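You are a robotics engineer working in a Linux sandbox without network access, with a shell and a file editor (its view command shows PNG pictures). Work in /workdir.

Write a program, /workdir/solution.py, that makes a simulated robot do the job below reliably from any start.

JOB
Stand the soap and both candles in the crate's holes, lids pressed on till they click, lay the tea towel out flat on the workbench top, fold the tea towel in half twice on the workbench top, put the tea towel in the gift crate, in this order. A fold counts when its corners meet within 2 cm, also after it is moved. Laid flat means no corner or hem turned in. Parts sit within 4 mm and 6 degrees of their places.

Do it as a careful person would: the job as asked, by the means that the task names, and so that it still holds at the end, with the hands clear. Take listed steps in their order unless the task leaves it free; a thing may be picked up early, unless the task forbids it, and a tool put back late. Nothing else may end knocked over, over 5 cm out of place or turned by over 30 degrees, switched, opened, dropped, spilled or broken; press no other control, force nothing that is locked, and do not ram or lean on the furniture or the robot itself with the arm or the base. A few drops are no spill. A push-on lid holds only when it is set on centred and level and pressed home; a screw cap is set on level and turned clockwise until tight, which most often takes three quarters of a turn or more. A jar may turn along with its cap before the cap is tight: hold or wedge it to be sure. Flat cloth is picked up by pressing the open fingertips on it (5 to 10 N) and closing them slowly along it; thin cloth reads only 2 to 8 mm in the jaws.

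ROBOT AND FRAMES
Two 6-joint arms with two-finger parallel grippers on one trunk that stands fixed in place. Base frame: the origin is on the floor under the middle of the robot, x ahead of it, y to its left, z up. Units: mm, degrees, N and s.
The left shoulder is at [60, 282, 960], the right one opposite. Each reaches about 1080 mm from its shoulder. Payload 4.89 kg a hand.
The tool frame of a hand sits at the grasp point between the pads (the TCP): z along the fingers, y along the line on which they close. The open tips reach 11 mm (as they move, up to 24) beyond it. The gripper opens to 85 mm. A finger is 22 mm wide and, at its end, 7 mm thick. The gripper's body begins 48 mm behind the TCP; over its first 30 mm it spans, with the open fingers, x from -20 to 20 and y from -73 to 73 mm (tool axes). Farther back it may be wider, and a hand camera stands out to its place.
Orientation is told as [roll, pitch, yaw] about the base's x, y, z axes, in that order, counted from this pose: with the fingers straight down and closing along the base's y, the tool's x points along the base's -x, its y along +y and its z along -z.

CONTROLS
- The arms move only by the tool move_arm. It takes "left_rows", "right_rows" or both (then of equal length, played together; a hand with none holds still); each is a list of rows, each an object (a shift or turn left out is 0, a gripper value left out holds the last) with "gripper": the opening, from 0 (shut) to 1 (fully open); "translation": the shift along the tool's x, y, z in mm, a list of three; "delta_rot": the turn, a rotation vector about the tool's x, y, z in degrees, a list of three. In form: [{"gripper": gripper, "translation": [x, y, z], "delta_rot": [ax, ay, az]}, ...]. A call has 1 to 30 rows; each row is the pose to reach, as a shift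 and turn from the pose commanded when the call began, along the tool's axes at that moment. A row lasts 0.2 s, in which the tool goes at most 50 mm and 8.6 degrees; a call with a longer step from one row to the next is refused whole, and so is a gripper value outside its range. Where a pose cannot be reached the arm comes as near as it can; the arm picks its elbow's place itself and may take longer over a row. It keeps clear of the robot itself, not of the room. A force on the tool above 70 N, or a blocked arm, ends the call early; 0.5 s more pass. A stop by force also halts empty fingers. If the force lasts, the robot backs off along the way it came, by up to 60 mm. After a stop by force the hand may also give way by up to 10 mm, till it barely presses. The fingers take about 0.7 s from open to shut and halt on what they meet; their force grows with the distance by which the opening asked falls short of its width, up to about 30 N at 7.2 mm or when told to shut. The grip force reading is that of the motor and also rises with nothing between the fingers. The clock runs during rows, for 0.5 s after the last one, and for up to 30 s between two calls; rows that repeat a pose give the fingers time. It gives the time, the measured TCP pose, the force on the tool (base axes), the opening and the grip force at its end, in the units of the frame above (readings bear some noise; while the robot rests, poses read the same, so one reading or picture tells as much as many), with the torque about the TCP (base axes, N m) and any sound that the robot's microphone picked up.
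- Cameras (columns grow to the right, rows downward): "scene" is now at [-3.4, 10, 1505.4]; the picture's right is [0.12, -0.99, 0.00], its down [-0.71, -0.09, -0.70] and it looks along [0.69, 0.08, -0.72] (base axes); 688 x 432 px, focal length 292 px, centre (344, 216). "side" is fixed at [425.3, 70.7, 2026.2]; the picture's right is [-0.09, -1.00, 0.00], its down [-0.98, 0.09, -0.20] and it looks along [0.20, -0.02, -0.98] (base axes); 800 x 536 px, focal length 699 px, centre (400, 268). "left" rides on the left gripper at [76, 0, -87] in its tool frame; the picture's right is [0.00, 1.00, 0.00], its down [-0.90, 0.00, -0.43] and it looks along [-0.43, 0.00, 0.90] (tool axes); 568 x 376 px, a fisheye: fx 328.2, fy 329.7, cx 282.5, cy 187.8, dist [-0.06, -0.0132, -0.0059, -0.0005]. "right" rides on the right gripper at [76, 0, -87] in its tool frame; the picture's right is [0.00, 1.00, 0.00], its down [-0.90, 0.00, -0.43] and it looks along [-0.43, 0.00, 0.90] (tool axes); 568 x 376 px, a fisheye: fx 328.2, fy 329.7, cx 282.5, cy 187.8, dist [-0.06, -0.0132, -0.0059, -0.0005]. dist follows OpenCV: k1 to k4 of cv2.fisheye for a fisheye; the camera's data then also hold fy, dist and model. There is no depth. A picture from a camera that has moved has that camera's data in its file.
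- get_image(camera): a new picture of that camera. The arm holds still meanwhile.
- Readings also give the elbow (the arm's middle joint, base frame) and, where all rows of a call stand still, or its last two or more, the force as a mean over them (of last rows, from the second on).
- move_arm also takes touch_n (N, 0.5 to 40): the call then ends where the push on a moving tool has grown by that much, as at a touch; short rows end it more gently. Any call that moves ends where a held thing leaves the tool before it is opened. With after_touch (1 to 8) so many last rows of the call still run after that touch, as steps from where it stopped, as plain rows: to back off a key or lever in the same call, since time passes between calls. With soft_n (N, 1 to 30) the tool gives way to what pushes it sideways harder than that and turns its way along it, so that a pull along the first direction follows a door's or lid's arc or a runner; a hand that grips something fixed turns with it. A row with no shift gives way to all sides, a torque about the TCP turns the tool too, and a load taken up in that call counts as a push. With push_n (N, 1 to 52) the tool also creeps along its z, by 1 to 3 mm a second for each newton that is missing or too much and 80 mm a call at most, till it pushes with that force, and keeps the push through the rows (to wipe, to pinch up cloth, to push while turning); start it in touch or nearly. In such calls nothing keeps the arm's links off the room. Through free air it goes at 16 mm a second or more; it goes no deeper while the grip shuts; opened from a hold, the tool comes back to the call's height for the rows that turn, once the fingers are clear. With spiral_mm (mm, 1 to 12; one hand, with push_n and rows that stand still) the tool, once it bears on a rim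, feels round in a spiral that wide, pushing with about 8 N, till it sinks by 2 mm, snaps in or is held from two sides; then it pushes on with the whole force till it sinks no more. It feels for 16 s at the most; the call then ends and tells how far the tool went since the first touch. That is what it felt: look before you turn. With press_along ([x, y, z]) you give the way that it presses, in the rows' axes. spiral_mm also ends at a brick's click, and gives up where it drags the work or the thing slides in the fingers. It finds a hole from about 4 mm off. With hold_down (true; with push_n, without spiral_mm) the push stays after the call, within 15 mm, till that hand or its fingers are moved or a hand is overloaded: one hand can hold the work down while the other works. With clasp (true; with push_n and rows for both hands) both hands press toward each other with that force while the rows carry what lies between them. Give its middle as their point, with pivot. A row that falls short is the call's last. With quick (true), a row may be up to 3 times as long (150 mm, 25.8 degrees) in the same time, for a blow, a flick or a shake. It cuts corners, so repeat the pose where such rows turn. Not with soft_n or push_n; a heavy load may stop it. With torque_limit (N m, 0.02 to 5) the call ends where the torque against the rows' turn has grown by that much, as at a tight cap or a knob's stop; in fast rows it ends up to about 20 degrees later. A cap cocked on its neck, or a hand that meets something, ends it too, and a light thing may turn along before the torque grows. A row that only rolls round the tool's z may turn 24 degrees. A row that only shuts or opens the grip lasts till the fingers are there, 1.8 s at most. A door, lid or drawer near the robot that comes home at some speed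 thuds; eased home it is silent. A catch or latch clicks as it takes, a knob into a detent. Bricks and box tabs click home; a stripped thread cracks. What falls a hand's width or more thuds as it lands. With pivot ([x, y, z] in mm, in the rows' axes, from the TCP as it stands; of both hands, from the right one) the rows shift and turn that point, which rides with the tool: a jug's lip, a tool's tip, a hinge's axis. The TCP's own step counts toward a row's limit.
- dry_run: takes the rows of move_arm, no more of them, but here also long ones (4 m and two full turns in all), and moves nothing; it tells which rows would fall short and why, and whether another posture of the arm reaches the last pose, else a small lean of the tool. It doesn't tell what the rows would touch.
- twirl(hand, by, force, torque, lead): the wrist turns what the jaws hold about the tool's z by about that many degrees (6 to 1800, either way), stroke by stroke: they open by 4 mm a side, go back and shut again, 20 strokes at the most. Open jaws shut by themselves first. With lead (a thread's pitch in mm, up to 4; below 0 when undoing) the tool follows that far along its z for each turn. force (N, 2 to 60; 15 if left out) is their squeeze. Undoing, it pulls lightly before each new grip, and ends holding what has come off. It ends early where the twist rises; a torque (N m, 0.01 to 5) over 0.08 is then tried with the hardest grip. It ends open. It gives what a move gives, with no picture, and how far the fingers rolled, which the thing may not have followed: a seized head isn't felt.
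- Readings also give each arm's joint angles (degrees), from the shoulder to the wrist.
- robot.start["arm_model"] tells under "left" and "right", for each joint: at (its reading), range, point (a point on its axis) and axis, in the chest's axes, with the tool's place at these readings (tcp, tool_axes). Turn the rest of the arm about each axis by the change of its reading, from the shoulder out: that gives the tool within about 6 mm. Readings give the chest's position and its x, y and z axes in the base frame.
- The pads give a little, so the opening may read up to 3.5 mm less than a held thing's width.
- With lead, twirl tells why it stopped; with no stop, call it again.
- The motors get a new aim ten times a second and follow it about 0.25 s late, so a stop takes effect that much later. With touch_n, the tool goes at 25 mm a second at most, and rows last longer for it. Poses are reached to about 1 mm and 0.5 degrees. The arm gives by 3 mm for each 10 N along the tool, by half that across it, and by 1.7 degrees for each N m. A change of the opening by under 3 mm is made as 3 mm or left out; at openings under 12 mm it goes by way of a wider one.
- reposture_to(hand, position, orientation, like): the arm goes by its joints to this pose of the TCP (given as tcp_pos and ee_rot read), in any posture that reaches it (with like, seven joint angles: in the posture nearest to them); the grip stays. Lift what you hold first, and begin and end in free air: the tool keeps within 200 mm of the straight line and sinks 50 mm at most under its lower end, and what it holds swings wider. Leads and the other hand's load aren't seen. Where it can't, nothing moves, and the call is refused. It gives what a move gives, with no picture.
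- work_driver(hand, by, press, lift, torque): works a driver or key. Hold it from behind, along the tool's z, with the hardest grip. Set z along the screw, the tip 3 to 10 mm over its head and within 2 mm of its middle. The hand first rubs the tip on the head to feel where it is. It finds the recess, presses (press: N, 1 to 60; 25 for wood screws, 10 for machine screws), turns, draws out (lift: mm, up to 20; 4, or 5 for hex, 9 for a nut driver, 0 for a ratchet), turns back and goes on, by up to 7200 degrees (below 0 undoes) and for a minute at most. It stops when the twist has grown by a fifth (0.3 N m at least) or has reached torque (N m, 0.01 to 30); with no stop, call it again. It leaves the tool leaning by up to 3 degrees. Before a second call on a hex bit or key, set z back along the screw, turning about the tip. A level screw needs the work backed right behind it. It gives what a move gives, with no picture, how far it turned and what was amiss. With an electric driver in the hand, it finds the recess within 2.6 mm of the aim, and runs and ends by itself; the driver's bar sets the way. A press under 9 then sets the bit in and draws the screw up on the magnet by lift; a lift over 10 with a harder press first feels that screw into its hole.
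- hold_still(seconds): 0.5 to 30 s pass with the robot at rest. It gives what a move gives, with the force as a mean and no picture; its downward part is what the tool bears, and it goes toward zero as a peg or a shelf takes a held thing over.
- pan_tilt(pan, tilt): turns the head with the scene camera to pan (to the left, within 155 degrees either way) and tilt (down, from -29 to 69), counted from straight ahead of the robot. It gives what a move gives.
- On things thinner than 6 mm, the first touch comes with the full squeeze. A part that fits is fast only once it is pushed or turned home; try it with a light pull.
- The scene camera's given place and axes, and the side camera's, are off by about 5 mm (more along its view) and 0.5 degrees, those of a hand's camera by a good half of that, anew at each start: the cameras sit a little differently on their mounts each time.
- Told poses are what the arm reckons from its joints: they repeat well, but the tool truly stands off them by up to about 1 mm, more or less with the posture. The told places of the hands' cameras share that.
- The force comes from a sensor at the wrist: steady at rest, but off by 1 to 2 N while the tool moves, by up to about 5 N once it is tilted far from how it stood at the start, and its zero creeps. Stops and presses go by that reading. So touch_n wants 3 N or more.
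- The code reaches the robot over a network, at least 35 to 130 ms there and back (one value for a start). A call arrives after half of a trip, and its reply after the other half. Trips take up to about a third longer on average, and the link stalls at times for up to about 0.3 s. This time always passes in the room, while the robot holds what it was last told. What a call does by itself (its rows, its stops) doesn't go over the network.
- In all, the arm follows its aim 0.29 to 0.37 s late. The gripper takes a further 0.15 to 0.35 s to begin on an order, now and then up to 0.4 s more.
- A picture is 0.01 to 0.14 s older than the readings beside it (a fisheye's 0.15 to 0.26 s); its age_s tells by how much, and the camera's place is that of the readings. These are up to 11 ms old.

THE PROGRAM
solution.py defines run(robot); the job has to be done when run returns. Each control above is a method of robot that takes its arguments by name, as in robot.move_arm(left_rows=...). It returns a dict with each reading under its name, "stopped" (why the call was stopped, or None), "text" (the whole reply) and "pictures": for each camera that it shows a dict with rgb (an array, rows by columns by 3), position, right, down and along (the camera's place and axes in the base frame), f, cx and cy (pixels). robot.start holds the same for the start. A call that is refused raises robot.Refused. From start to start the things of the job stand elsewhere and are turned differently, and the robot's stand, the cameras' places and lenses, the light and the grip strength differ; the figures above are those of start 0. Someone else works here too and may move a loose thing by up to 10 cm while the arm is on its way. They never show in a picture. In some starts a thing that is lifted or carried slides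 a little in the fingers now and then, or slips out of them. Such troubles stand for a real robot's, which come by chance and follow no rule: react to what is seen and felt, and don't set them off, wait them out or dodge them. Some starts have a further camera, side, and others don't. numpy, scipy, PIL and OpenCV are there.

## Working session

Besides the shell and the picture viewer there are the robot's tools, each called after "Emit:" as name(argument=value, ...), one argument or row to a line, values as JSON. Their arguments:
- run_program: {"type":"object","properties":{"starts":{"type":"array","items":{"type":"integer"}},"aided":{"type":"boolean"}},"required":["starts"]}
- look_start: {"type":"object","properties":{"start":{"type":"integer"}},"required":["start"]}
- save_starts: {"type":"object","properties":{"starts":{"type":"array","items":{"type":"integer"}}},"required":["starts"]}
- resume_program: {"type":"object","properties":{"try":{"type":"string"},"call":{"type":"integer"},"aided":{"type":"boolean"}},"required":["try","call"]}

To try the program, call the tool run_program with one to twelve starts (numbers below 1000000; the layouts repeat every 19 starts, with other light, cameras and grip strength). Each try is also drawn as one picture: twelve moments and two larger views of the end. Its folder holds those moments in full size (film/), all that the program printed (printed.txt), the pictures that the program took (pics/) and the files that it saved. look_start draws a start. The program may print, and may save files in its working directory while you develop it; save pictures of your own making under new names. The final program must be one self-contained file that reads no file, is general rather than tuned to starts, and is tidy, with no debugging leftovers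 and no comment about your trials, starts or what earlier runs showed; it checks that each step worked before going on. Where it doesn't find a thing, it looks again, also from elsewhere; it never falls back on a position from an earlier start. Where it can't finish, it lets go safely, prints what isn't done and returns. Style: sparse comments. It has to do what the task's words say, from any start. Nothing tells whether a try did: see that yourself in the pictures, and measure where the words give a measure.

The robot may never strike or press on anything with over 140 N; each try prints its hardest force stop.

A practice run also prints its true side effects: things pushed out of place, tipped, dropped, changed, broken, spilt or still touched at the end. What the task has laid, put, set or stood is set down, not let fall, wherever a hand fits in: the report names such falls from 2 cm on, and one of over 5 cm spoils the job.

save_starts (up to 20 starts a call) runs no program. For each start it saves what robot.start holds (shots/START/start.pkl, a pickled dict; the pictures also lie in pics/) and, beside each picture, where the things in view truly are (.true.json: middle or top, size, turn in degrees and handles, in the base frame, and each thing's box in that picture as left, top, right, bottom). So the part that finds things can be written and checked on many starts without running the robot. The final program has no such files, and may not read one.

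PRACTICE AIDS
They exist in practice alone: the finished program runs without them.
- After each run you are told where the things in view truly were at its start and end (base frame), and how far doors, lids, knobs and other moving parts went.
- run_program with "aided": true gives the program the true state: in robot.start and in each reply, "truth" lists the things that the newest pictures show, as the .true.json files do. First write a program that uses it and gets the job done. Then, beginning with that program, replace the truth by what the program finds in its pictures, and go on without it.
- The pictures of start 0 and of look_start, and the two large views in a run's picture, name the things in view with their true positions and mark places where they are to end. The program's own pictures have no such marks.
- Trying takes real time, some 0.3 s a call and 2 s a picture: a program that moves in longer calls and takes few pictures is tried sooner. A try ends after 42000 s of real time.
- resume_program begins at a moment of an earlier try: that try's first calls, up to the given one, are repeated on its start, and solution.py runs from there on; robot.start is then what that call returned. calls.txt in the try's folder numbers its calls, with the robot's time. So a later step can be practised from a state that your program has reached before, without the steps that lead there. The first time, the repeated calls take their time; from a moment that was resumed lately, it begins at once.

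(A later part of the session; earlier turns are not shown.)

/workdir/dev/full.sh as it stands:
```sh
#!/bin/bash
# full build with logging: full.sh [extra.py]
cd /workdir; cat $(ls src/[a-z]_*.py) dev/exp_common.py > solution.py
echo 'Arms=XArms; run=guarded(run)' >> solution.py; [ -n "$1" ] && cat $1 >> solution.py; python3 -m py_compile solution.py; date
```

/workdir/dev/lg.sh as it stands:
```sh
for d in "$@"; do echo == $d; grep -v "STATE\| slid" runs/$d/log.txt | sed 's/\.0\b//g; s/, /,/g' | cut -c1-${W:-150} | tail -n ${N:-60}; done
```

View /workdir/viz/m.png

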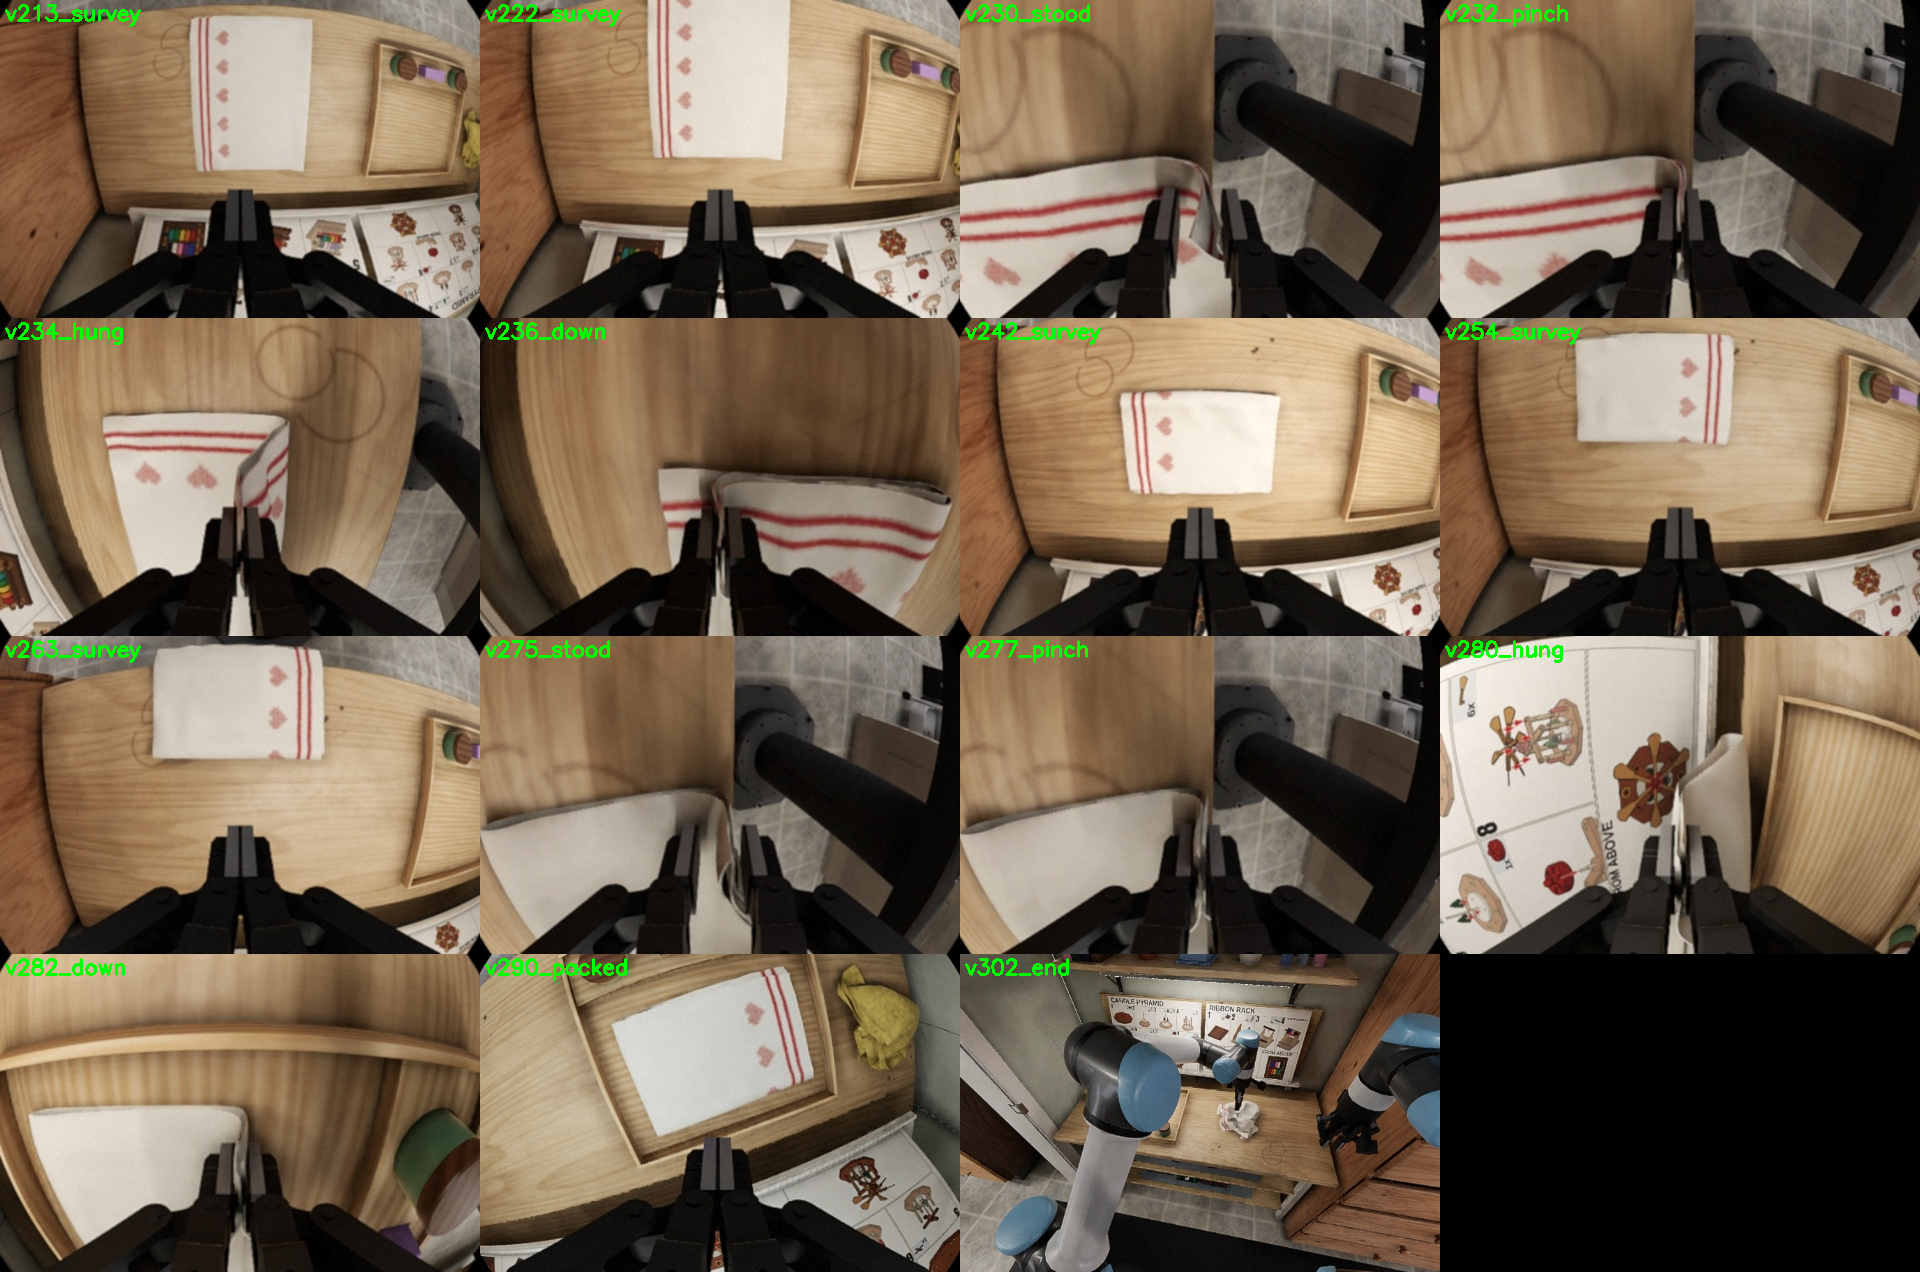

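```bash
cd /workdir; cp -r src /tmp/src_051; bash dev/full.sh
```

```text
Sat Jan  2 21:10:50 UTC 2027
```

Emit:
run_program(
  starts=[19,20,21,22,23,24,25,26,27,28,29,30],
  aided=true,
)

```text
start 19: the program ran to its end; ended at 2526 s after 1037 calls; force stops 0; side effects: none; picture: runs/052_start19/film.png
truly, at the start (base frame, mm): green potted candle middle [751.0, 101.0, 770.0], turned 78.0 degrees; green potted candle middle [788.0, 281.0, 770.0], turned 78.0 degrees; purple soap bar middle [796.0, 186.0, 770.0], turned 86.0 degrees; wooden candle lid middle [850.0, 103.0, 756.0], turned 78.0 degrees; wooden candle lid middle [879.0, 240.0, 756.0], turned 78.0 degrees; tea towel middle [767.0, -413.0, 762.0], its own corners [[737.0, -435.0, 741.0], [875.0, -393.0, 741.0], [761.0, -353.0, 772.0], [607.0, -426.0, 741.0]], 18% lying open; workbench top top [798.0, 60.0, 740.0], turned -90.0 degrees; gift crate top [815.0, 182.0, 746.0], turned 78.0 degrees; ribbon rack leaflet middle [1001.0, -160.0, 991.0], turned -90.0 degrees; gift crate middle [781.0, 189.0, 756.0], turned 78.0 degrees
truly, at the end (base frame, mm): green potted candle middle [652.0, 113.0, 770.0], turned 82.0 degrees; green potted candle middle [685.0, 304.0, 770.0], turned 78.0 degrees; purple soap bar middle [668.0, 208.0, 770.0], turned 80.0 degrees; wooden candle lid middle [652.0, 113.0, 797.0], turned 80.0 degrees; wooden candle lid middle [685.0, 304.0, 797.0], turned 81.0 degrees; tea towel middle [787.0, -120.0, 753.0], its own corners [[777.0, 31.0, 741.0], [761.0, -230.0, 742.0], [808.0, -334.0, 744.0], [794.0, 29.0, 741.0]], 27% lying open; workbench top top [798.0, 60.0, 740.0], turned -90.0 degrees; gift crate top [811.0, 182.0, 746.0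], turned 80.0 degrees; gift crate middle [777.0, 189.0, 756.0], turned 80.0 degrees
Stopped: the time is up
Not done: lay the towel out flat
Not done: fold the towel once
Not done: fold the towel again
Not done: put the towel in the crate

start 20: the program ran to its end; ended at 2241 s after 934 calls; force stops 0; side effects: none; picture: runs/052_start20/film.png
truly, at the start (base frame, mm): green potted candle middle [827.0, 402.0, 770.0], turned -171.0 degrees; green potted candle middle [645.0, 372.0, 770.0], turned -171.0 degrees; purple soap bar middle [732.0, 413.0, 770.0], turned -163.0 degrees; wooden candle lid middle [789.0, 494.0, 756.0], turned -171.0 degrees; wooden candle lid middle [651.0, 471.0, 756.0], turned -171.0 degrees; tea towel middle [760.0, -271.0, 762.0], its own corners [[745.0, -306.0, 741.0], [870.0, -232.0, 741.0], [740.0, -204.0, 763.0], [595.0, -306.0, 741.0]], 19% lying open; workbench top top [748.0, 210.0, 740.0], turned -90.0 degrees; gift crate top [728.0, 433.0, 746.0], turned -171.0 degrees; gift crate middle [734.0, 399.0, 756.0], turned -171.0 degrees; ribbon rack leaflet middle [951.0, -10.0, 991.0], turned -90.0 degrees; yellow baby t-shirt middle [778.0, 700.0, 763.0], its own corners (two of the hem, then the upper outer ends) [[834.0, 651.0, 775.0], [682.0, 650.0, 742.0], [764.0, 796.0, 741.0], [853.0, 668.0, 767.0]], the middle of its top edge [845.0, 655.0, 742.0], 25% lying open; candle pyramid leaflet middle [951.0, 430.0, 991.0], turned -90.0 degrees
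truly, at the end (base frame, mm): green potted candle middle [845.0, 301.0, 770.0], turned -171.0 degrees; green potted candle middle [654.0, 272.0, 770.0], turned -171.0 degrees; purple soap bar middle [748.0, 287.0, 770.0], turned -171.0 degrees; wooden candle lid middle [845.0, 301.0, 797.0], turned -172.0 degrees; wooden candle lid middle [654.0, 272.0, 797.0], turned -171.0 degrees; tea towel middle [728.0, 437.0, 749.0], its own corners [[830.0, 519.0, 759.0], [825.0, 531.0, 747.0], [832.0, 527.0, 747.0], [831.0, 519.0, 747.0]], 27% lying open; workbench top top [748.0, 210.0, 740.0], turned -90.0 degrees; gift crate top [727.0, 431.0, 746.0], turned -171.0 degrees; paint bottle middle [572.0, -536.0, 739.0], turned -163.0 degrees; gift crate middle [732.0, 396.0, 756.0], turned -171.0 degrees

start 21: the program ran to its end; ended at 2250 s after 984 calls; force stops 0; side effects: none; picture: runs/052_start21/film.png
truly, at the start (base frame, mm): green potted candle middle [537.0, 231.0, 770.0], turned -14.0 degrees; green potted candle middle [715.0, 188.0, 770.0], turned -14.0 degrees; purple soap bar middle [620.0, 183.0, 770.0], turned -6.0 degrees; wooden candle lid middle [535.0, 132.0, 756.0], turned -14.0 degrees; wooden candle lid middle [671.0, 99.0, 756.0], turned -14.0 degrees; tea towel middle [647.0, -420.0, 765.0], its own corners [[623.0, -433.0, 741.0], [760.0, -403.0, 741.0], [636.0, -349.0, 777.0], [479.0, -421.0, 741.0]], 18% lying open; workbench top top [648.0, 10.0, 740.0], turned -90.0 degrees; gift crate top [615.0, 164.0, 746.0], turned -14.0 degrees; candle pyramid leaflet middle [851.0, 230.0, 991.0], turned -90.0 degrees; gift crate middle [623.0, 198.0, 756.0], turned -14.0 degrees; ribbon rack leaflet middle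 [851.0, -210.0, 991.0], turned -90.0 degrees
truly, at the end (base frame, mm): green potted candle middle [555.0, 324.0, 770.0], turned -13.0 degrees; green potted candle middle [744.0, 276.0, 770.0], turned -14.0 degrees; purple soap bar middle [649.0, 300.0, 770.0], turned -14.0 degrees; wooden candle lid middle [555.0, 324.0, 797.0], turned -13.0 degrees; wooden candle lid middle [744.0, 276.0, 797.0], turned -13.0 degrees; tea towel middle [500.0, -253.0, 732.0], its own corners [[595.0, -489.0, 741.0], [615.0, -34.0, 752.0], [403.0, -24.0, 663.0], [414.0, -479.0, 677.0]], 69% lying open; workbench top top [648.0, 10.0, 740.0], turned -90.0 degrees; gift crate top [614.0, 159.0, 746.0], turned -14.0 degrees; gift crate middle [622.0, 193.0, 756.0], turned -14.0 degrees
Stopped: the time is up
Not done: lay the towel out flat
Not done: fold the towel once
Not done: fold the towel again
Not done: put the towel in the crate

start 22: the program ran to its end; ended at 2277 s after 969 calls; force stops 0; side effects: none; picture: runs/052_start22/film.png
truly, at the start (base frame, mm): green potted candle middle [681.0, 288.0, 770.0], turned -99.0 degrees; green potted candle middle [653.0, 106.0, 770.0], turned -99.0 degrees; purple soap bar middle [640.0, 201.0, 770.0], turned -91.0 degrees; wooden candle lid middle [581.0, 281.0, 756.0], turned -99.0 degrees; wooden candle lid middle [560.0, 142.0, 756.0], turned -99.0 degrees; tea towel middle [733.0, -318.0, 764.0], its own corners [[703.0, -338.0, 741.0], [844.0, -314.0, 741.0], [756.0, -257.0, 764.0], [578.0, -306.0, 741.0]], 18% lying open; workbench top top [697.0, 110.0, 740.0], turned -90.0 degrees; gift crate top [620.0, 204.0, 746.0], turned -99.0 degrees; candle pyramid leaflet middle [901.0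, 330.0, 991.0], turned -90.0 degrees; gift crate middle [655.0, 199.0, 756.0], turned -99.0 degrees; ribbon rack leaflet middle [901.0, -110.0, 991.0], turned -90.0 degrees
truly, at the end (base frame, mm): green potted candle middle [781.0, 283.0, 770.0], turned -97.0 degrees; green potted candle middle [758.0, 89.0, 770.0], turned -97.0 degrees; purple soap bar middle [770.0, 187.0, 770.0], turned -97.0 degrees; wooden candle lid middle [781.0, 283.0, 797.0], turned -97.0 degrees; wooden candle lid middle [758.0, 90.0, 798.0], turned -98.0 degrees; tea towel middle [539.0, -150.0, 729.0], its own corners [[438.0, -366.0, 641.0], [465.0, 78.0, 672.0], [702.0, 39.0, 741.0], [640.0, -371.0, 756.0]], 67% lying open; workbench top top [697.0, 110.0, 740.0], turned -90.0 degrees; gift crate top [625.0, 204.0, 746.0], turned -97.0 degrees
Stopped: the time is up
Not done: lay the towel out flat
Not done: fold the towel once
Not done: fold the towel again
Not done: put the towel in the crate

start 23: the program ran to its end; ended at 2254 s after 992 calls; force stops 0; side effects: none; picture: runs/052_start23/film.png
truly, at the start (base frame, mm): green potted candle middle [699.0, 239.0, 770.0], turned 86.0 degrees; green potted candle middle [710.0, 422.0, 770.0], turned 86.0 degrees; purple soap bar middle [731.0, 329.0, 770.0], turned 94.0 degrees; wooden candle lid middle [797.0, 255.0, 756.0], turned 86.0 degrees; wooden candle lid middle [805.0, 394.0, 756.0], turned 86.0 degrees; tea towel middle [789.0, -335.0, 765.0], its own corners [[757.0, -355.0, 741.0], [900.0, -317.0, 741.0], [785.0, -273.0, 769.0], [633.0, -347.0, 741.0]], 18% lying open; workbench top top [748.0, 110.0, 740.0], turned -90.0 degrees; gift crate top [751.0, 328.0, 746.0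], turned 86.0 degrees; candle pyramid leaflet middle [951.0, 330.0, 991.0], turned -90.0 degrees; gift crate middle [716.0, 330.0, 756.0], turned 86.0 degrees; ribbon rack leaflet middle [951.0, -110.0, 991.0], turned -90.0 degrees; yellow baby t-shirt middle [778.0, 600.0, 763.0], its own corners (two of the hem, then the upper outer ends) [[834.0, 551.0, 775.0], [682.0, 550.0, 742.0], [764.0, 696.0, 741.0], [853.0, 568.0, 767.0]], the middle of its top edge [845.0, 555.0, 742.0], 25% lying open
truly, at the end (base frame, mm): green potted candle middle [601.0, 241.0, 770.0], turned 84.0 degrees; green potted candle middle [613.0, 435.0, 770.0], turned 87.0 degrees; purple soap bar middle [607.0, 338.0, 770.0], turned 87.0 degrees; wooden candle lid middle [601.0, 241.0, 797.0], turned 86.0 degrees; wooden candle lid middle [613.0, 435.0, 797.0], turned 86.0 degrees; tea towel middle [726.0, -66.0, 751.0], its own corners [[573.0, -129.0, 741.0], [719.0, 111.0, 745.0], [881.0, -15.0, 744.0], [699.0, -242.0, 756.0]], 42% lying open; workbench top top [748.0, 110.0, 740.0], turned -90.0 degrees; gift crate top [752.0, 328.0, 746.0], turned 86.0 degrees; gift crate middle [717.0, 330.0, 756.0], turned 86.0 degrees
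Stopped: the time is up
Not done: lay the towel out flat
Not done: fold the towel once
Not done: fold the towel again
Not done: put the towel in the crate

start 24: the program ran to its end; ended at 2522 s after 1059 calls; force stops 0; side effects: none; picture: runs/052_start24/film.png
truly, at the start (base frame, mm): green potted candle middle [796.0, 195.0, 770.0], turned -173.0 degrees; green potted candle middle [613.0, 172.0, 770.0], turned -173.0 degrees; purple soap bar middle [701.0, 211.0, 770.0], turned -165.0 degrees; wooden candle lid middle [762.0, 289.0, 756.0], turned -173.0 degrees; wooden candle lid middle [623.0, 271.0, 756.0], turned -173.0 degrees; tea towel middle [722.0, -316.0, 763.0], its own corners [[709.0, -343.0, 741.0], [834.0, -271.0, 741.0], [691.0, -258.0, 777.0], [585.0, -374.0, 741.0]], 18% lying open; workbench top top [748.0, 110.0, 740.0], turned -90.0 degrees; gift crate top [699.0, 230.0, 746.0], turned -173.0 degrees; candle pyramid leaflet middle [951.0, 330.0, 991.0], turned -90.0 degrees; gift crate middle [703.0, 196.0, 756.0], turned -173.0 degrees; ribbon rack leaflet middle [951.0, -110.0, 991.0], turned -90.0 degrees; yellow baby t-shirt middle [778.0, 600.0, 763.0], its own corners (two of the hem, then the upper outer ends) [[834.0, 551.0, 775.0], [682.0, 550.0, 742.0], [764.0, 696.0, 741.0], [853.0, 568.0, 767.0]], the middle of its top edge [845.0, 555.0, 742.0], 25% lying open
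truly, at the end (base frame, mm): green potted candle middle [814.0, 101.0, 770.0], turned -167.0 degrees; green potted candle middle [621.0, 77.0, 770.0], turned -170.0 degrees; purple soap bar middle [717.0, 89.0, 770.0], turned -173.0 degrees; wooden candle lid middle [814.0, 101.0, 797.0], turned -170.0 degrees; wooden candle lid middle [621.0, 77.0, 797.0], turned -170.0 degrees; tea towel middle [730.0, -179.0, 750.0], its own corners [[661.0, -353.0, 750.0], [677.0, -78.0, 741.0], [797.0, 40.0, 741.0], [868.0, -285.0, 741.0]], 32% lying open; workbench top top [748.0, 110.0, 740.0], turned -90.0 degrees; gift crate top [698.0, 234.0, 746.0], turned -173.0 degrees
Stopped: the time is up
Not done: lay the towel out flat
Not done: fold the towel once
Not done: fold the towel again
Not done: put the towel in the crate

start 25: the program ran to its end; ended at 2265 s after 1008 calls; force stops 0; side effects: none; picture: runs/052_start25/film.png
truly, at the start (base frame, mm): green potted candle middle [622.0, 235.0, 770.0], turned 91.0 degrees; green potted candle middle [619.0, 419.0, 770.0], turned 91.0 degrees; purple soap bar middle [647.0, 327.0, 770.0], turned 99.0 degrees; wooden candle lid middle [718.0, 258.0, 756.0], turned 91.0 degrees; wooden candle lid middle [716.0, 398.0, 756.0], turned 91.0 degrees; tea towel middle [619.0, -313.0, 764.0], its own corners [[618.0, -351.0, 741.0], [710.0, -240.0, 741.0], [589.0, -252.0, 757.0], [481.0, -411.0, 741.0]], 19% lying open; workbench top top [648.0, 160.0, 740.0], turned -90.0 degrees; gift crate top [667.0, 327.0, 746.0], turned 91.0 degrees; ribbon rack leaflet middle [851.0, -60.0, 991.0], turned -90.0 degrees; candle pyramid leaflet middle [851.0, 380.0, 991.0], turned -90.0 degrees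; gift crate middle [632.0, 327.0, 756.0], turned 91.0 degrees; yellow baby t-shirt middle [678.0, 650.0, 763.0], its own corners (two of the hem, then the upper outer ends) [[734.0, 601.0, 775.0], [582.0, 600.0, 742.0], [664.0, 746.0, 741.0], [753.0, 618.0, 767.0]], the middle of its top edge [745.0, 605.0, 742.0], 25% lying open
truly, at the end (base frame, mm): green potted candle middle [523.0, 231.0, 770.0], turned 90.0 degrees; green potted candle middle [521.0, 425.0, 770.0], turned 90.0 degrees; purple soap bar middle [522.0, 327.0, 770.0], turned 91.0 degrees; wooden candle lid middle [523.0, 231.0, 797.0], turned 90.0 degrees; wooden candle lid middle [521.0, 425.0, 797.0], turned 90.0 degrees; tea towel middle [476.0, -82.0, 718.0], its own corners [[604.0, 160.0, 741.0], [619.0, -308.0, 750.0], [404.0, -318.0, 630.0], [412.0, 134.0, 620.0]], 68% lying open; workbench top top [648.0, 160.0, 740.0], turned -90.0 degrees; gift crate top [667.0, 329.0, 746.0], turned 90.0 degrees; thread spool middle [489.0, -626.0, 935.0], turned -179.0 degrees; gift crate middle [632.0, 328.0, 756.0], turned 90.0 degrees
Stopped: the time is up
Not done: lay the towel out flat
Not done: fold the towel once
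Not done: fold the towel again
Not done: put the towel in the crate

start 26: the program ran to its end; ended at 2268 s after 983 calls; force stops 0; side effects: none; picture: runs/052_start26/film.png
truly, at the start (base frame, mm): green potted candle middle [622.0, 48.0, 770.0], turned 88.0 degrees; green potted candle middle [628.0, 232.0, 770.0], turned 88.0 degrees; purple soap bar middle [652.0, 139.0, 770.0], turned 96.0 degrees; wooden candle lid middle [719.0, 67.0, 756.0], turned 88.0 degrees; wooden candle lid middle [725.0, 207.0, 756.0], turned 88.0 degrees; tea towel middle [622.0, -367.0, 764.0], its own corners [[595.0, -389.0, 741.0], [739.0, -345.0, 741.0], [620.0, -302.0, 776.0], [466.0, -385.0, 741.0]], 18% lying open; workbench top top [648.0, 60.0, 740.0], turned -90.0 degrees; gift crate top [672.0, 138.0, 746.0], turned 88.0 degrees; ribbon rack leaflet middle [851.0, -160.0, 991.0], turned -90.0 degrees; candle pyramid leaflet middle [851.0, 280.0, 991.0], turned -90.0 degrees; gift crate middle [637.0, 140.0, 756.0], turned 88.0 degrees
truly, at the end (base frame, mm): green potted candle middle [524.0, 41.0, 770.0], turned 100.0 degrees; green potted candle middle [529.0, 236.0, 770.0], turned 89.0 degrees; purple soap bar middle [526.0, 138.0, 770.0], turned 89.0 degrees; wooden candle lid middle [524.0, 41.0, 797.0], turned 86.0 degrees; wooden candle lid middle [529.0, 236.0, 797.0], turned 89.0 degrees; tea towel middle [633.0, -172.0, 755.0], its own corners [[705.0, -33.0, 753.0], [708.0, -298.0, 743.0], [646.0, -407.0, 745.0], [585.0, -16.0, 763.0]], 23% lying open; workbench top top [648.0, 60.0, 740.0], turned -90.0 degrees; gift crate top [672.0, 136.0, 746.0], turned 89.0 degrees
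Stopped: the time is up
Not done: lay the towel out flat
Not done: fold the towel once
Not done: fold the towel again
Not done: put the towel in the crate

start 27: the program ran to its end; ended at 2325 s after 988 calls; force stops 0; side effects: none; picture: runs/052_start27/film.png
truly, at the start (base frame, mm): green potted candle middle [639.0, 136.0, 770.0], turned 31.0 degrees; green potted candle middle [797.0, 230.0, 770.0], turned 31.0 degrees; purple soap bar middle [732.0, 160.0, 770.0], turned 39.0 degrees; wooden candle lid middle [708.0, 64.0, 756.0], turned 31.0 degrees; wooden candle lid middle [828.0, 136.0, 756.0], turned 31.0 degrees; tea towel middle [735.0, -319.0, 765.0], its own corners [[729.0, -353.0, 741.0], [817.0, -234.0, 741.0], [690.0, -274.0, 768.0], [614.0, -427.0, 741.0]], 19% lying open; workbench top top [748.0, 110.0, 740.0], turned -90.0 degrees; gift crate top [742.0, 143.0, 746.0], turned 31.0 degrees; gift crate middle [724.0, 173.0, 756.0], turned 31.0 degrees; ribbon rack leaflet middle [951.0, -110.0, 991.0], turned -90.0 degrees; candle pyramid leaflet middle [951.0, 330.0, 991.0], turned -90.0 degrees
truly, at the end (base frame, mm): green potted candle middle [583.0, 219.0, 770.0], turned 30.0 degrees; green potted candle middle [750.0, 318.0, 770.0], turned 31.0 degrees; purple soap bar middle [666.0, 269.0, 770.0], turned 31.0 degrees; wooden candle lid middle [583.0, 219.0, 797.0], turned 31.0 degrees; wooden candle lid middle [750.0, 318.0, 797.0], turned 31.0 degrees; tea towel middle [715.0, -247.0, 756.0], its own corners [[725.0, -306.0, 768.0], [671.0, -182.0, 760.0], [711.0, -126.0, 742.0], [736.0, -304.0, 762.0]], 15% lying open; workbench top top [748.0, 110.0, 740.0], turned -90.0 degrees; gift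 crate top [741.0, 144.0, 746.0], turned 31.0 degrees
Stopped: the time is up
Not done: lay the towel out flat
Not done: fold the towel once
Not done: fold the towel again
Not done: put the towel in the crate

start 28: the program ran to its end; ended at 2325 s after 1005 calls; force stops 0; side effects: none; picture: runs/052_start28/film.png
truly, at the start (base frame, mm): green potted candle middle [597.0, 252.0, 770.0], turned -5.0 degrees; green potted candle middle [780.0, 235.0, 770.0], turned -5.0 degrees; purple soap bar middle [686.0, 217.0, 770.0], turned 3.0 degrees; wooden candle lid middle [610.0, 153.0, 756.0], turned -5.0 degrees; wooden candle lid middle [749.0, 141.0, 756.0], turned -5.0 degrees; tea towel middle [668.0, -346.0, 764.0], its own corners [[649.0, -375.0, 741.0], [758.0, -276.0, 741.0], [639.0, -283.0, 761.0], [532.0, -430.0, 741.0]], 18% lying open; workbench top top [698.0, 110.0, 740.0], turned -90.0 degrees; gift crate top [684.0, 197.0, 746.0], turned -5.0 degrees; ribbon rack leaflet middle [901.0, -110.0, 991.0], turned -90.0 degrees; gift crate middle [687.0, 232.0, 756.0], turned -5.0 degrees; candle pyramid leaflet middle [901.0, 330.0, 991.0], turned -90.0 degrees
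truly, at the end (base frame, mm): green potted candle middle [595.0, 346.0, 770.0], turned -4.0 degrees; green potted candle middle [788.0, 332.0, 770.0], turned -4.0 degrees; purple soap bar middle [691.0, 339.0, 770.0], turned -4.0 degrees; wooden candle lid middle [595.0, 346.0, 797.0], turned -5.0 degrees; wooden candle lid middle [788.0, 332.0, 797.0], turned -5.0 degrees; tea towel middle [697.0, -107.0, 744.0], its own corners [[781.0, -221.0, 742.0], [777.0, -222.0, 741.0], [773.0, -204.0, 755.0], [795.0, -202.0, 746.0]], 27% lying open; workbench top top [698.0, 110.0, 740.0], turned -90.0 degrees; gift crate top [680.0, 194.0, 746.0], turned -4.0 degrees
Stopped: the time is up
Not done: fold the towel again
Not done: put the towel in the crate

start 29: the program ran to its end; ended at 2247 s after 951 calls; force stops 0; side effects: none; picture: runs/052_start29/film.png
truly, at the start (base frame, mm): green potted candle middle [617.0, 412.0, 770.0], turned -90.0 degrees; green potted candle middle [617.0, 228.0, 770.0], turned -90.0 degrees; purple soap bar middle [590.0, 320.0, 770.0], turned -82.0 degrees; wooden candle lid middle [520.0, 390.0, 756.0], turned -90.0 degrees; wooden candle lid middle [520.0, 250.0, 756.0], turned -90.0 degrees; tea towel middle [657.0, -373.0, 764.0], its own corners [[639.0, -407.0, 741.0], [755.0, -323.0, 741.0], [637.0, -308.0, 762.0], [513.0, -433.0, 741.0]], 18% lying open; workbench top top [648.0, 110.0, 740.0], turned -90.0 degrees; gift crate top [570.0, 320.0, 746.0], turned -90.0 degrees; candle pyramid leaflet middle [851.0, 330.0, 991.0], turned -90.0 degrees; gift crate middle [605.0, 320.0, 756.0], turned -90.0 degrees; ribbon rack leaflet middle [851.0, -110.0, 991.0], turned -90.0 degrees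; yellow baby t-shirt middle [678.0, 600.0, 763.0], its own corners (two of the hem, then the upper outer ends) [[734.0, 551.0, 775.0], [582.0, 550.0, 742.0], [664.0, 696.0, 741.0], [753.0, 568.0, 767.0]], the middle of its top edge [745.0, 555.0, 742.0], 25% lying open
truly, at the end (base frame, mm): green potted candle middle [717.0, 418.0, 770.0], turned -90.0 degrees; green potted candle middle [716.0, 223.0, 770.0], turned -90.0 degrees; purple soap bar middle [716.0, 320.0, 770.0], turned -90.0 degrees; wooden candle lid middle [717.0, 418.0, 797.0], turned -90.0 degrees; wooden candle lid middle [716.0, 223.0, 797.0], turned -90.0 degrees; tea towel middle [618.0, -164.0, 754.0], its own corners [[523.0, -345.0, 741.0], [625.0, -62.0, 741.0], [609.0, 47.0, 741.0], [724.0, -202.0, 744.0]], 26% lying open; workbench top top [648.0, 110.0, 740.0], turned -90.0 degrees; gift crate top [570.0, 320.0, 746.0], turned -90.0 degrees; gift crate middle [605.0, 320.0, 756.0], turned -90.0 degrees
Stopped: the time is up
Not done: lay the towel out flat
Not done: fold the towel once
Not done: fold the towel again
Not done: put the towel in the crate

start 30: the program ran to its end; ended at 1617 s after 753 calls; force stops 0; side effects: gift towel on the floor; picture: runs/052_start30/film.png
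truly, at the start (base frame, mm): green potted candle middle [662.0, 321.0, 770.0], turned 78.0 degrees; green potted candle middle [701.0, 501.0, 770.0], turned 78.0 degrees; purple soap bar middle [708.0, 406.0, 770.0], turned 86.0 degrees; wooden candle lid middle [761.0, 322.0, 756.0], turned 78.0 degrees; wooden candle lid middle [791.0, 459.0, 756.0], turned 78.0 degrees; tea towel middle [721.0, -302.0, 763.0], its own corners [[704.0, -325.0, 741.0], [829.0, -252.0, 741.0], [686.0, -243.0, 775.0], [571.0, -351.0, 741.0]], 19% lying open; workbench top top [698.0, 210.0, 740.0], turned -90.0 degrees; gift crate top [727.0, 401.0, 746.0], turned 78.0 degrees; ribbon rack leaflet middle [901.0, -10.0, 991.0], turned -90.0 degrees; gift crate middle [693.0, 409.0, 756.0], turned 78.0 degrees; candle pyramid leaflet middle [901.0, 430.0, 991.0], turned -90.0 degrees
truly, at the end (base frame, mm): green potted candle middle [563.0, 336.0, 770.0], turned 80.0 degrees; green potted candle middle [600.0, 527.0, 770.0], turned 82.0 degrees; purple soap bar middle [582.0, 431.0, 770.0], turned 79.0 degrees; wooden candle lid middle [563.0, 336.0, 797.0], turned 80.0 degrees; wooden candle lid middle [600.0, 527.0, 797.0], turned 79.0 degrees; tea towel middle [437.0, -7.0, 16.0], its own corners [[298.0, -72.0, 1.0], [458.0, -196.0, 18.0], [527.0, -60.0, 4.0], [407.0, 211.0, 11.0]], 34% lying open; workbench top top [698.0, 210.0, 740.0], turned -90.0 degrees; gift crate top [724.0, 403.0, 746.0], turned 79.0 degrees; gift crate middle [690.0, 410.0, 756.0], turned 79.0 degrees; paint bottle middle [522.0, -536.0, 739.0], turned -163.0 degrees
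Not done: lay the towel out flat
Not done: fold the towel once
Not done: fold the towel again
Not done: put the towel in the crate
```

```bash
cd /workdir; for s in $(seq 19 30); do echo "== $s"; grep -h "TROUBLE\|CRASH" runs/052_start$s/log.txt | sed 's/^[0-9]* c[0-9]* TROUBLE //' | sort | uniq -c | sort -rn | awk '{$1=$1};1' | cut -c1-60 | tr '\n' ';'; echo; echo "STATE at: $(grep STATE runs/052_start$s/log.txt | cut -d' ' -f1 | tr '\n' ' ') lines: $(grep -c ' line ' runs/052_start$s/log.txt) midlay $(grep -c 'TW midlay' runs/052_start$s/log.txt) drawback $(grep -c 'draw back' runs/052_start$s/log.txt)"; done
```

```text
== 19
4 the hands are not on a long edge;1 the towel slipped out;1 the towel could not be laid flat;1 the time is up;1 no corner of the towel was caught;
STATE at: 196 1932  lines: 3 midlay 12 drawback 3
== 20
4 the towel does not lie as it should;
STATE at: 214 558 921 1261 1604  lines: 10 midlay 5 drawback 9
== 21
3 the hands are not on a long edge;1 the towel slipped out;1 the towel could not be laid flat;1 the time is up;
STATE at: 197  lines: 0 midlay 17 drawback 12
== 22
2 the hands are not on a long edge;1 the towel slipped out;1 the towel does not lie as it should;1 the towel could not be laid flat;1 the time is up;1 no corner of the towel was caught;
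STATE at: 186 1255  lines: 2 midlay 12 drawback 8
== 23
6 the hands are not on a long edge;1 the towel does not lie as it should;1 the towel could not be laid flat;1 the time is up;1 the candle slipped out;
STATE at: 203 701  lines: 1 midlay 17 drawback 5
== 24
6 the hands are not on a long edge;2 the towel slipped out;1 the towel is not where it was;1 the towel does not lie as it should;1 the towel could not be pinched;1 the towel could not be laid flat;1 the time is up;
STATE at: 201 1822  lines: 1 midlay 11 drawback 4
== 25
2 the towel could not be pinched;2 the hands are not on a long edge;1 the towel could not be laid flat;1 the time is up;
STATE at: 179  lines: 0 midlay 14 drawback 12
== 26
4 the hands are not on a long edge;1 the towel is not where it was;1 the towel does not lie as it should;1 the towel could not be laid flat;1 the time is up;
STATE at: 207 630  lines: 3 midlay 16 drawback 8
== 27
4 the hands are not on a long edge;2 the towel does not lie as it should;1 the towel slipped out;1 the towel could not be laid flat;1 the time is up;
STATE at: 210 1651 2083  lines: 3 midlay 13 drawback 9
== 28
5 the towel does not lie as it should;1 the towel slipped out;1 the towel is not where it was;1 the time is up;1 the hands are not on a long edge;1 stopped in row 5 (right hand): the held thing left the too;1 stopped in row 4 (left hand): the held thing left the tool;
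STATE at: 206 639 1418 1614 1900  lines: 9 midlay 10 drawback 14
== 29
3 the hands are not on a long edge;1 the towel is not where it was;1 the towel does not lie as it should;1 the towel could not be laid flat;1 the time is up;
STATE at: 163 698  lines: 3 midlay 15 drawback 12
== 30
8 the towel was not found;3 the hands are not on a long edge;2 the towel slipped out;1 the towel shows a long edge;
STATE at: 187 1410 1436 1464 1491 1517 1546 1572  lines: 0 midlay 7 drawback 0
```

```bash
cd /workdir; for s in 19 21 22; do echo == $s; grep -h "TW \(survey\|before\|midlay\)\| open \|frame\|TROUBLE\|span\|draw back\| line " runs/052_start$s/log.txt | sed 's/\.0\b//g; s/, /,/g' | awk '/span/{last=$0; next} {if(last){split(last,a," "); printf "(span %s) ",a[4]; last=""} print}' | cut -c1-130 | head -48; done
```

```text
== 19
201 c103 TW survey [[170,95,1],[308,137,1],[194,177,32],[40,104,1]] 0.2 66
201 c103 frame [44.6,44.8] [247.7,128,267.6,164.8] skew 0.1 stray 53.1 blunt 69
(span 472.5) 290 c135 TW before [[339,205,99],[362,611,260],[363,504,171],[356,76,329]] 0.2 341
297 c138 TW midlay [[238,197,1],[127,618,8],[200,496,1],[96,75,47]] 0.5 70
297 c138 open 300 [-38,7]
(span 450.2) 354 c163 TW before [[342,96,309],[371,563,252],[361,464,185],[378,232,94]] 0.2 340
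360 c166 TW midlay [[70,98,38],[139,563,6],[182,462,1],[277,212,1]] 0.4 67
360 c166 open 275 [-38,39.8]
(span 450.9) 424 c191 TW before [[346,122,216],[374,584,251],[360,493,163],[377,135,245]] 0.2 349
431 c194 TW midlay [[129,123,1],[134,586,10],[192,483,1],[150,132,3]] 0.3 67
431 c194 open 319 [-38,-38]
431 c194 TROUBLE the hands are not on a long edge
448 c204 TW survey [[180,134,1],[195,579,1],[205,490,1],[265,153,1]] 0.3 41
448 c204 frame [145.2,125.9] [120.4,489.6,94.7,459.5] skew 19.4 stray 31 blunt 39.5
(span 464.5) 538 c239 TW before [[333,555,171],[333,97,246],[356,164,140],[355,558,272]] 0.1 340
545 c242 TW midlay [[129,544,1],[82,107,1],[213,165,4],[94,557,3]] 0.3 64
545 c242 open 305 [-38,-38]
(span 470) 602 c267 TW before [[343,587,308],[332,126,252],[358,68,136],[365,526,68]] 0.1 335
608 c270 TW midlay [[71,586,35],[97,128,1],[212,66,5],[290,511,1]] 0.6 63
608 c270 open 312 [-21,49.7]
(span 445) 666 c295 TW before [[384,457,88],[331,161,261],[409,233,212],[379,573,292]] 0.2 342
672 c298 TW midlay [[319,481,1],[63,162,2],[190,252,5],[80,594,12]] 0.4 68
672 c298 open 312 [-38,32]
672 c298 TROUBLE the hands are not on a long edge
690 c308 TW survey [[358,508,1],[114,302,21],[293,271,3],[218,573,1]] 0.3 42
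690 c308 frame [109.1,255.3] [158.7,409.1,188.2,375.1] skew 21.1 stray 62.6 blunt 75.3
(span 455.7) 888 c387 TW before [[363,602,120],[340,140,65],[333,93,313],[348,559,259]] 0.1 338
895 c390 TW midlay [[240,604,3],[277,150,1],[74,92,37],[97,558,1]] 0.7 65
895 c390 open 318 [6,51]
(span 389.3) 946 c413 TW before [[329,603,159],[315,354,180],[330,131,315],[376,415,27]] 0.2 343
952 c416 TW midlay [[215,596,1],[117,357,1],[67,130,44],[347,413,9]] 0.5 70
952 c416 open 258 [-38,51]
952 c416 TROUBLE the hands are not on a long edge
971 c426 TW survey [[230,592,1],[136,349,4],[205,163,10],[350,413,8]] 0.4 40
971 c426 frame [113.8,157.9] [203,491.7,228.9,417] skew 62.4 stray 81.9 blunt 127.1
(span 484.5) 1066 c459 TW before [[401,587,119],[334,152,94],[332,97,334],[348,556,259]] 0.1 334
1072 c462 TW midlay [[240,599,8],[249,163,4],[81,96,62],[90,555,1]] 0.6 62
1072 c462 open 321 [-5,33]
(span 375.4) 1175 c507 TW before [[337,538,310],[366,121,326],[340,129,73],[384,536,62]] 0.1 336
1181 c510 TW midlay [[68,539,43],[108,125,46],[318,147,1],[284,534,29]] 0.6 65
1181 c510 open 238 [48,51]
1197 c517 TW survey [[-11,537,-72],[-27,123,-33],[213,149,1],[219,524,29]] 0.7 33
1197 c517 draw back [[200.7,509.5],[302.7,513.5]] [[204.5,166.7],[312.6,162.7]]
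1220 c526 TW survey [[15,542,1],[53,108,22],[319,141,1],[320,520,22]] 0.9 23
1220 c526 frame [9.4,97.6] [325.3,449.9,328,447.5] skew 2.7 stray 42.6 blunt 47.2
1352 c574 TROUBLE the towel slipped out
1374 c585 TW survey [[296,172,5],[151,333,6],[248,197,1],[243,203,17]] 0.2 62
1374 c585 frame [51.9,239.2] [283.4,167.1,255.4,99.2] skew 50.6 stray 48.1 blunt 63.7
== 21
202 c106 TW survey [[204,146,1],[342,176,1],[218,230,37],[60,158,1]] 0.2 67
202 c106 frame [77.1,102.4] [249.8,124.4,322.9,157.8] skew 30.4 stray 51.3 blunt 89.6
(span 475.4) 283 c138 TW before [[328,172,80],[358,610,191],[328,514,204],[356,80,330]] 0.1 341
290 c141 TW midlay [[270,164,1],[190,600,3],[114,518,1],[94,78,40]] 0.5 65
290 c141 open 322 [-38,-16.6]
(span 484.3) 345 c166 TW before [[332,74,317],[358,524,199],[362,496,214],[380,226,91]] 0.2 340
352 c169 TW midlay [[70,76,43],[178,528,1],[146,500,1],[306,212,1]] 0.4 64
352 c169 open 330 [-38,17]
(span 457.2) 412 c194 TW before [[390,226,259],[342,544,185],[314,510,206],[342,116,270]] 0.2 339
419 c197 TW midlay [[146,226,1],[168,530,1],[114,518,1],[70,116,1]] 0.3 65
419 c197 open 298 [-38,-38]
419 c197 TROUBLE the hands are not on a long edge
436 c207 TW survey [[304,248,1],[182,518,1],[104,496,1],[186,128,1]] 0.3 44
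436 c207 frame [189.4,79.8] [142.4,447.5,136.8,449.2] skew 27.3 stray 48 blunt 27.1
(span 477.4) 564 c260 TW before [[338,86,101],[346,554,54],[344,586,307],[338,120,255]] 0.1 335
571 c263 TW midlay [[276,96,1],[312,546,1],[74,588,34],[86,136,1]] 0.7 63
571 c263 open 323 [-20,9]
(span 387.7) 630 c288 TW before [[296,88,173],[320,318,163],[332,536,312],[372,250,29]] 0.1 341
636 c291 TW midlay [[146,38,1],[140,318,2],[68,538,44],[350,242,1]] 0.5 70
636 c291 open 205 [-35.9,51]
636 c291 TROUBLE the hands are not on a long edge
652 c301 TW survey [[142,34,1],[140,320,1],[202,500,8],[350,244,1]] 0.4 38
652 c301 frame [144.9,20.5] [221.6,489.7,211.1,489.8] skew 4.3 stray 96.6 blunt 135.7
(span 485.5) 742 c333 TW before [[296,580,334],[376,246,204],[312,60,348],[350,440,126]] 0.1 350
749 c336 TW midlay [[54,582,86],[166,246,23],[72,56,80],[224,426,1]] 0.3 89
749 c336 open 335 [-38,-38]
(span 406.1) 804 c361 TW before [[336,542,56],[370,108,121],[316,96,344],[348,544,308]] 0.1 346
810 c364 TW midlay [[296,544,1],[222,118,17],[74,90,73],[74,544,33]] 0.6 77
810 c364 open 229 [-33.2,29]
(span 521.9) 864 c385 TROUBLE the hands are not on a long edge
884 c395 TW survey [[234,622,1],[192,262,3],[204,142,10],[208,488,1]] 0.3 48
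884 c395 frame [132.6,135.4] [146.2,422.2,135.5,480.8] skew 29.2 stray 57.6 blunt 70.2
907 c404 TROUBLE the towel slipped out
916 c411 TW survey [[234,622,1],[188,264,4],[166,140,1],[208,488,1]] 0.3 48
916 c411 frame [154.1,134.1] [122.6,408.3,145.1,480.8] skew 33.7 stray 52.4 blunt 71.7
(span 427.5) 1102 c488 TW before [[374,88,64],[334,536,112],[338,570,326],[336,120,300]] 0.1 339
1109 c491 TW midlay [[298,92,16],[226,528,1],[78,570,53],[60,124,35]] 0.7 69
1109 c491 open 255 [0,14]
1125 c498 TW survey [[228,82,13],[198,532,1],[-28,558,-75],[-12,108,-78]] 0.7 13
1125 c498 draw back [[184.4,522.8],[295.1,526.8]] [[211.1,98],[316.1,94]]
1146 c507 TW survey [[332,80,7],[300,534,1],[4,560,1],[10,98,10]] 1 11
1146 c507 draw back [[290.5,525.3],[300.8,529.3]] [[314.5,97.2],[319.2,93.2]]
1163 c516 TW survey [[336,78,7],[308,536,1],[12,560,1],[14,98,10]] 1 11
1163 c516 frame [12.3,87.2] [325.1,479.9,326.4,472.2] skew 17.3 stray 13.7 blunt 17.9
(span 445.2) 1213 c539 TW before [[378,88,58],[346,542,72],[346,568,309],[336,114,299]] 0.1 335
1220 c542 TW midlay [[300,86,11],[276,538,1],[76,568,34],[62,112,32]] 0.7 63
1220 c542 open 281 [14,19]
1235 c549 TW survey [[236,90,9],[216,544,1],[-22,564,-73],[-16,110,-77]] 0.8 11
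== 22
191 c102 TW survey [[236,140,1],[378,164,1],[290,220,24],[112,172,1]] 0.2 67
191 c102 frame [110.9,119.5] [256.4,127.5,259.1,163.3] skew 38.6 stray 55.2 blunt 76.8
(span 484.2) 283 c136 TW before [[358,192,107],[384,600,266],[348,488,155],[354,74,336]] 0.2 344
290 c139 TW midlay [[284,180,1],[120,606,1],[212,482,1],[98,78,59]] 0.5 72
290 c139 open 342 [-38,16]
(span 421.5) 345 c164 TW before [[342,84,68],[366,554,51],[342,564,307],[356,102,327]] 0.1 340
352 c167 TW midlay [[278,82,1],[282,550,1],[68,564,39],[98,104,46]] 0.8 69
352 c167 open 282 [41,51]
367 c174 TW survey [[188,78,1],[206,548,1],[-12,552,-80],[-14,88,-95]] 0.7 10
367 c174 draw back [[195.9,531.1],[318.9,535.1]] [[178.1,95.2],[314.1,91.2]]
390 c183 TW survey [[324,76,1],[328,552,1],[32,552,2],[28,78,1]] 1 9
390 c183 frame [25.9,75.9] [308.8,480.8,310.2,477.6] skew 1.7 stray 3 blunt 2.5
(span 460.6) 446 c206 TW before [[348,108,51],[340,584,57],[340,580,311],[350,108,302]] 0.1 336
453 c209 TW midlay [[306,108,1],[284,580,1],[72,582,38],[76,106,26]] 0.8 64
453 c209 open 312 [51,51]
469 c216 TW survey [[206,106,1],[204,582,1],[-10,576,-79],[-2,110,-79]] 0.7 8
469 c216 draw back [[196.5,562.9],[318.5,566.9]] [[196.9,124.2],[317.9,120.2]]
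490 c225 TW survey [[326,104,1],[326,582,1],[34,578,3],[32,108,1]] 1 8
490 c225 frame [28.9,105.5] [309.6,480.9,310.8,474.6] skew 0.1 stray 3.5 blunt 4.8
509 c234 TW survey [[250,104,1],[250,580,1],[30,580,3],[26,112,1]] 0.8 29
(span 459.7) 560 c257 TW before [[346,108,45],[344,586,56],[338,580,310],[344,104,303]] 0.1 335
567 c260 TW midlay [[308,108,1],[288,584,1],[68,582,41],[72,106,29]] 0.8 65
567 c260 open 308 [51,51]
583 c267 TW survey [[204,104,1],[206,580,1],[-20,576,-73],[-10,114,-79]] 0.8 8
583 c267 draw back [[199.6,561.6],[317.6,565.6]] [[196.6,122.7],[316.6,118.7]]
604 c276 TW survey [[324,104,1],[324,580,1],[32,578,3],[32,106,5]] 1 8
604 c276 frame [27.9,104.6] [310.1,480.6,310.8,476.4] skew 1.8 stray 3 blunt 4.2
(span 459.8) 654 c297 TW before [[352,104,50],[338,582,56],[344,580,310],[344,104,303]] 0.1 336
661 c300 TW midlay [[308,106,1],[284,580,1],[76,580,35],[68,106,32]] 0.8 64
661 c300 open 302 [51,51]
676 c307 TW survey [[204,104,1],[204,580,1],[-10,576,-79],[-10,108,-79]] 0.7 7
676 c307 draw back [[195.9,562],[317.2,566]] [[195.9,122.8],[316.9,118.8]]
698 c316 TW survey [[324,104,1],[324,580,1],[32,576,2],[32,106,7]] 1 7
698 c316 frame [28.6,103.5] [310.5,480.2,310.1,475.6] skew 0.2 stray 3.3 blunt 5
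(span 444.8) 835 c371 TW before [[342,572,298],[334,98,312],[328,146,66],[316,426,259]] 0.2 338
841 c374 TW midlay [[76,574,24],[66,98,44],[252,128,1],[56,428,1]] 0.5 68
841 c374 open 275 [-38,36]
(span 480.8) 898 c399 TW before [[338,586,297],[404,196,145],[348,76,317],[366,528,209]] 0.2 359
905 c402 TW midlay [[66,586,27],[260,190,1],[70,76,42],[178,520,3]] 0.4 84
905 c402 open 330 [-38,-8]
905 c402 TROUBLE the hands are not on a long edge
923 c412 TW survey [[192,568,4],[260,184,1],[216,70,2],[230,506,1]] 0.3 48
923 c412 frame [140.2,94.2] [111,518.6,93.9,480.3] skew 9.3 stray 37.3 blunt 44.6
(span 448.2) 1060 c466 TW before [[344,104,322],[332,572,311],[372,574,52],[330,106,78]] 0.1 338
1066 c469 TW midlay [[80,102,44],[66,572,43],[310,568,1],[272,100,1]] 0.7 67
1066 c469 open 289 [14,39]
1082 c476 TW survey [[-30,114,-103],[-12,566,-78],[238,562,1],[202,88,1]] 0.8 7
1082 c476 draw back [[213,542.7],[318,546.7]] [[179.9,111.8],[303.6,107.8]]
```

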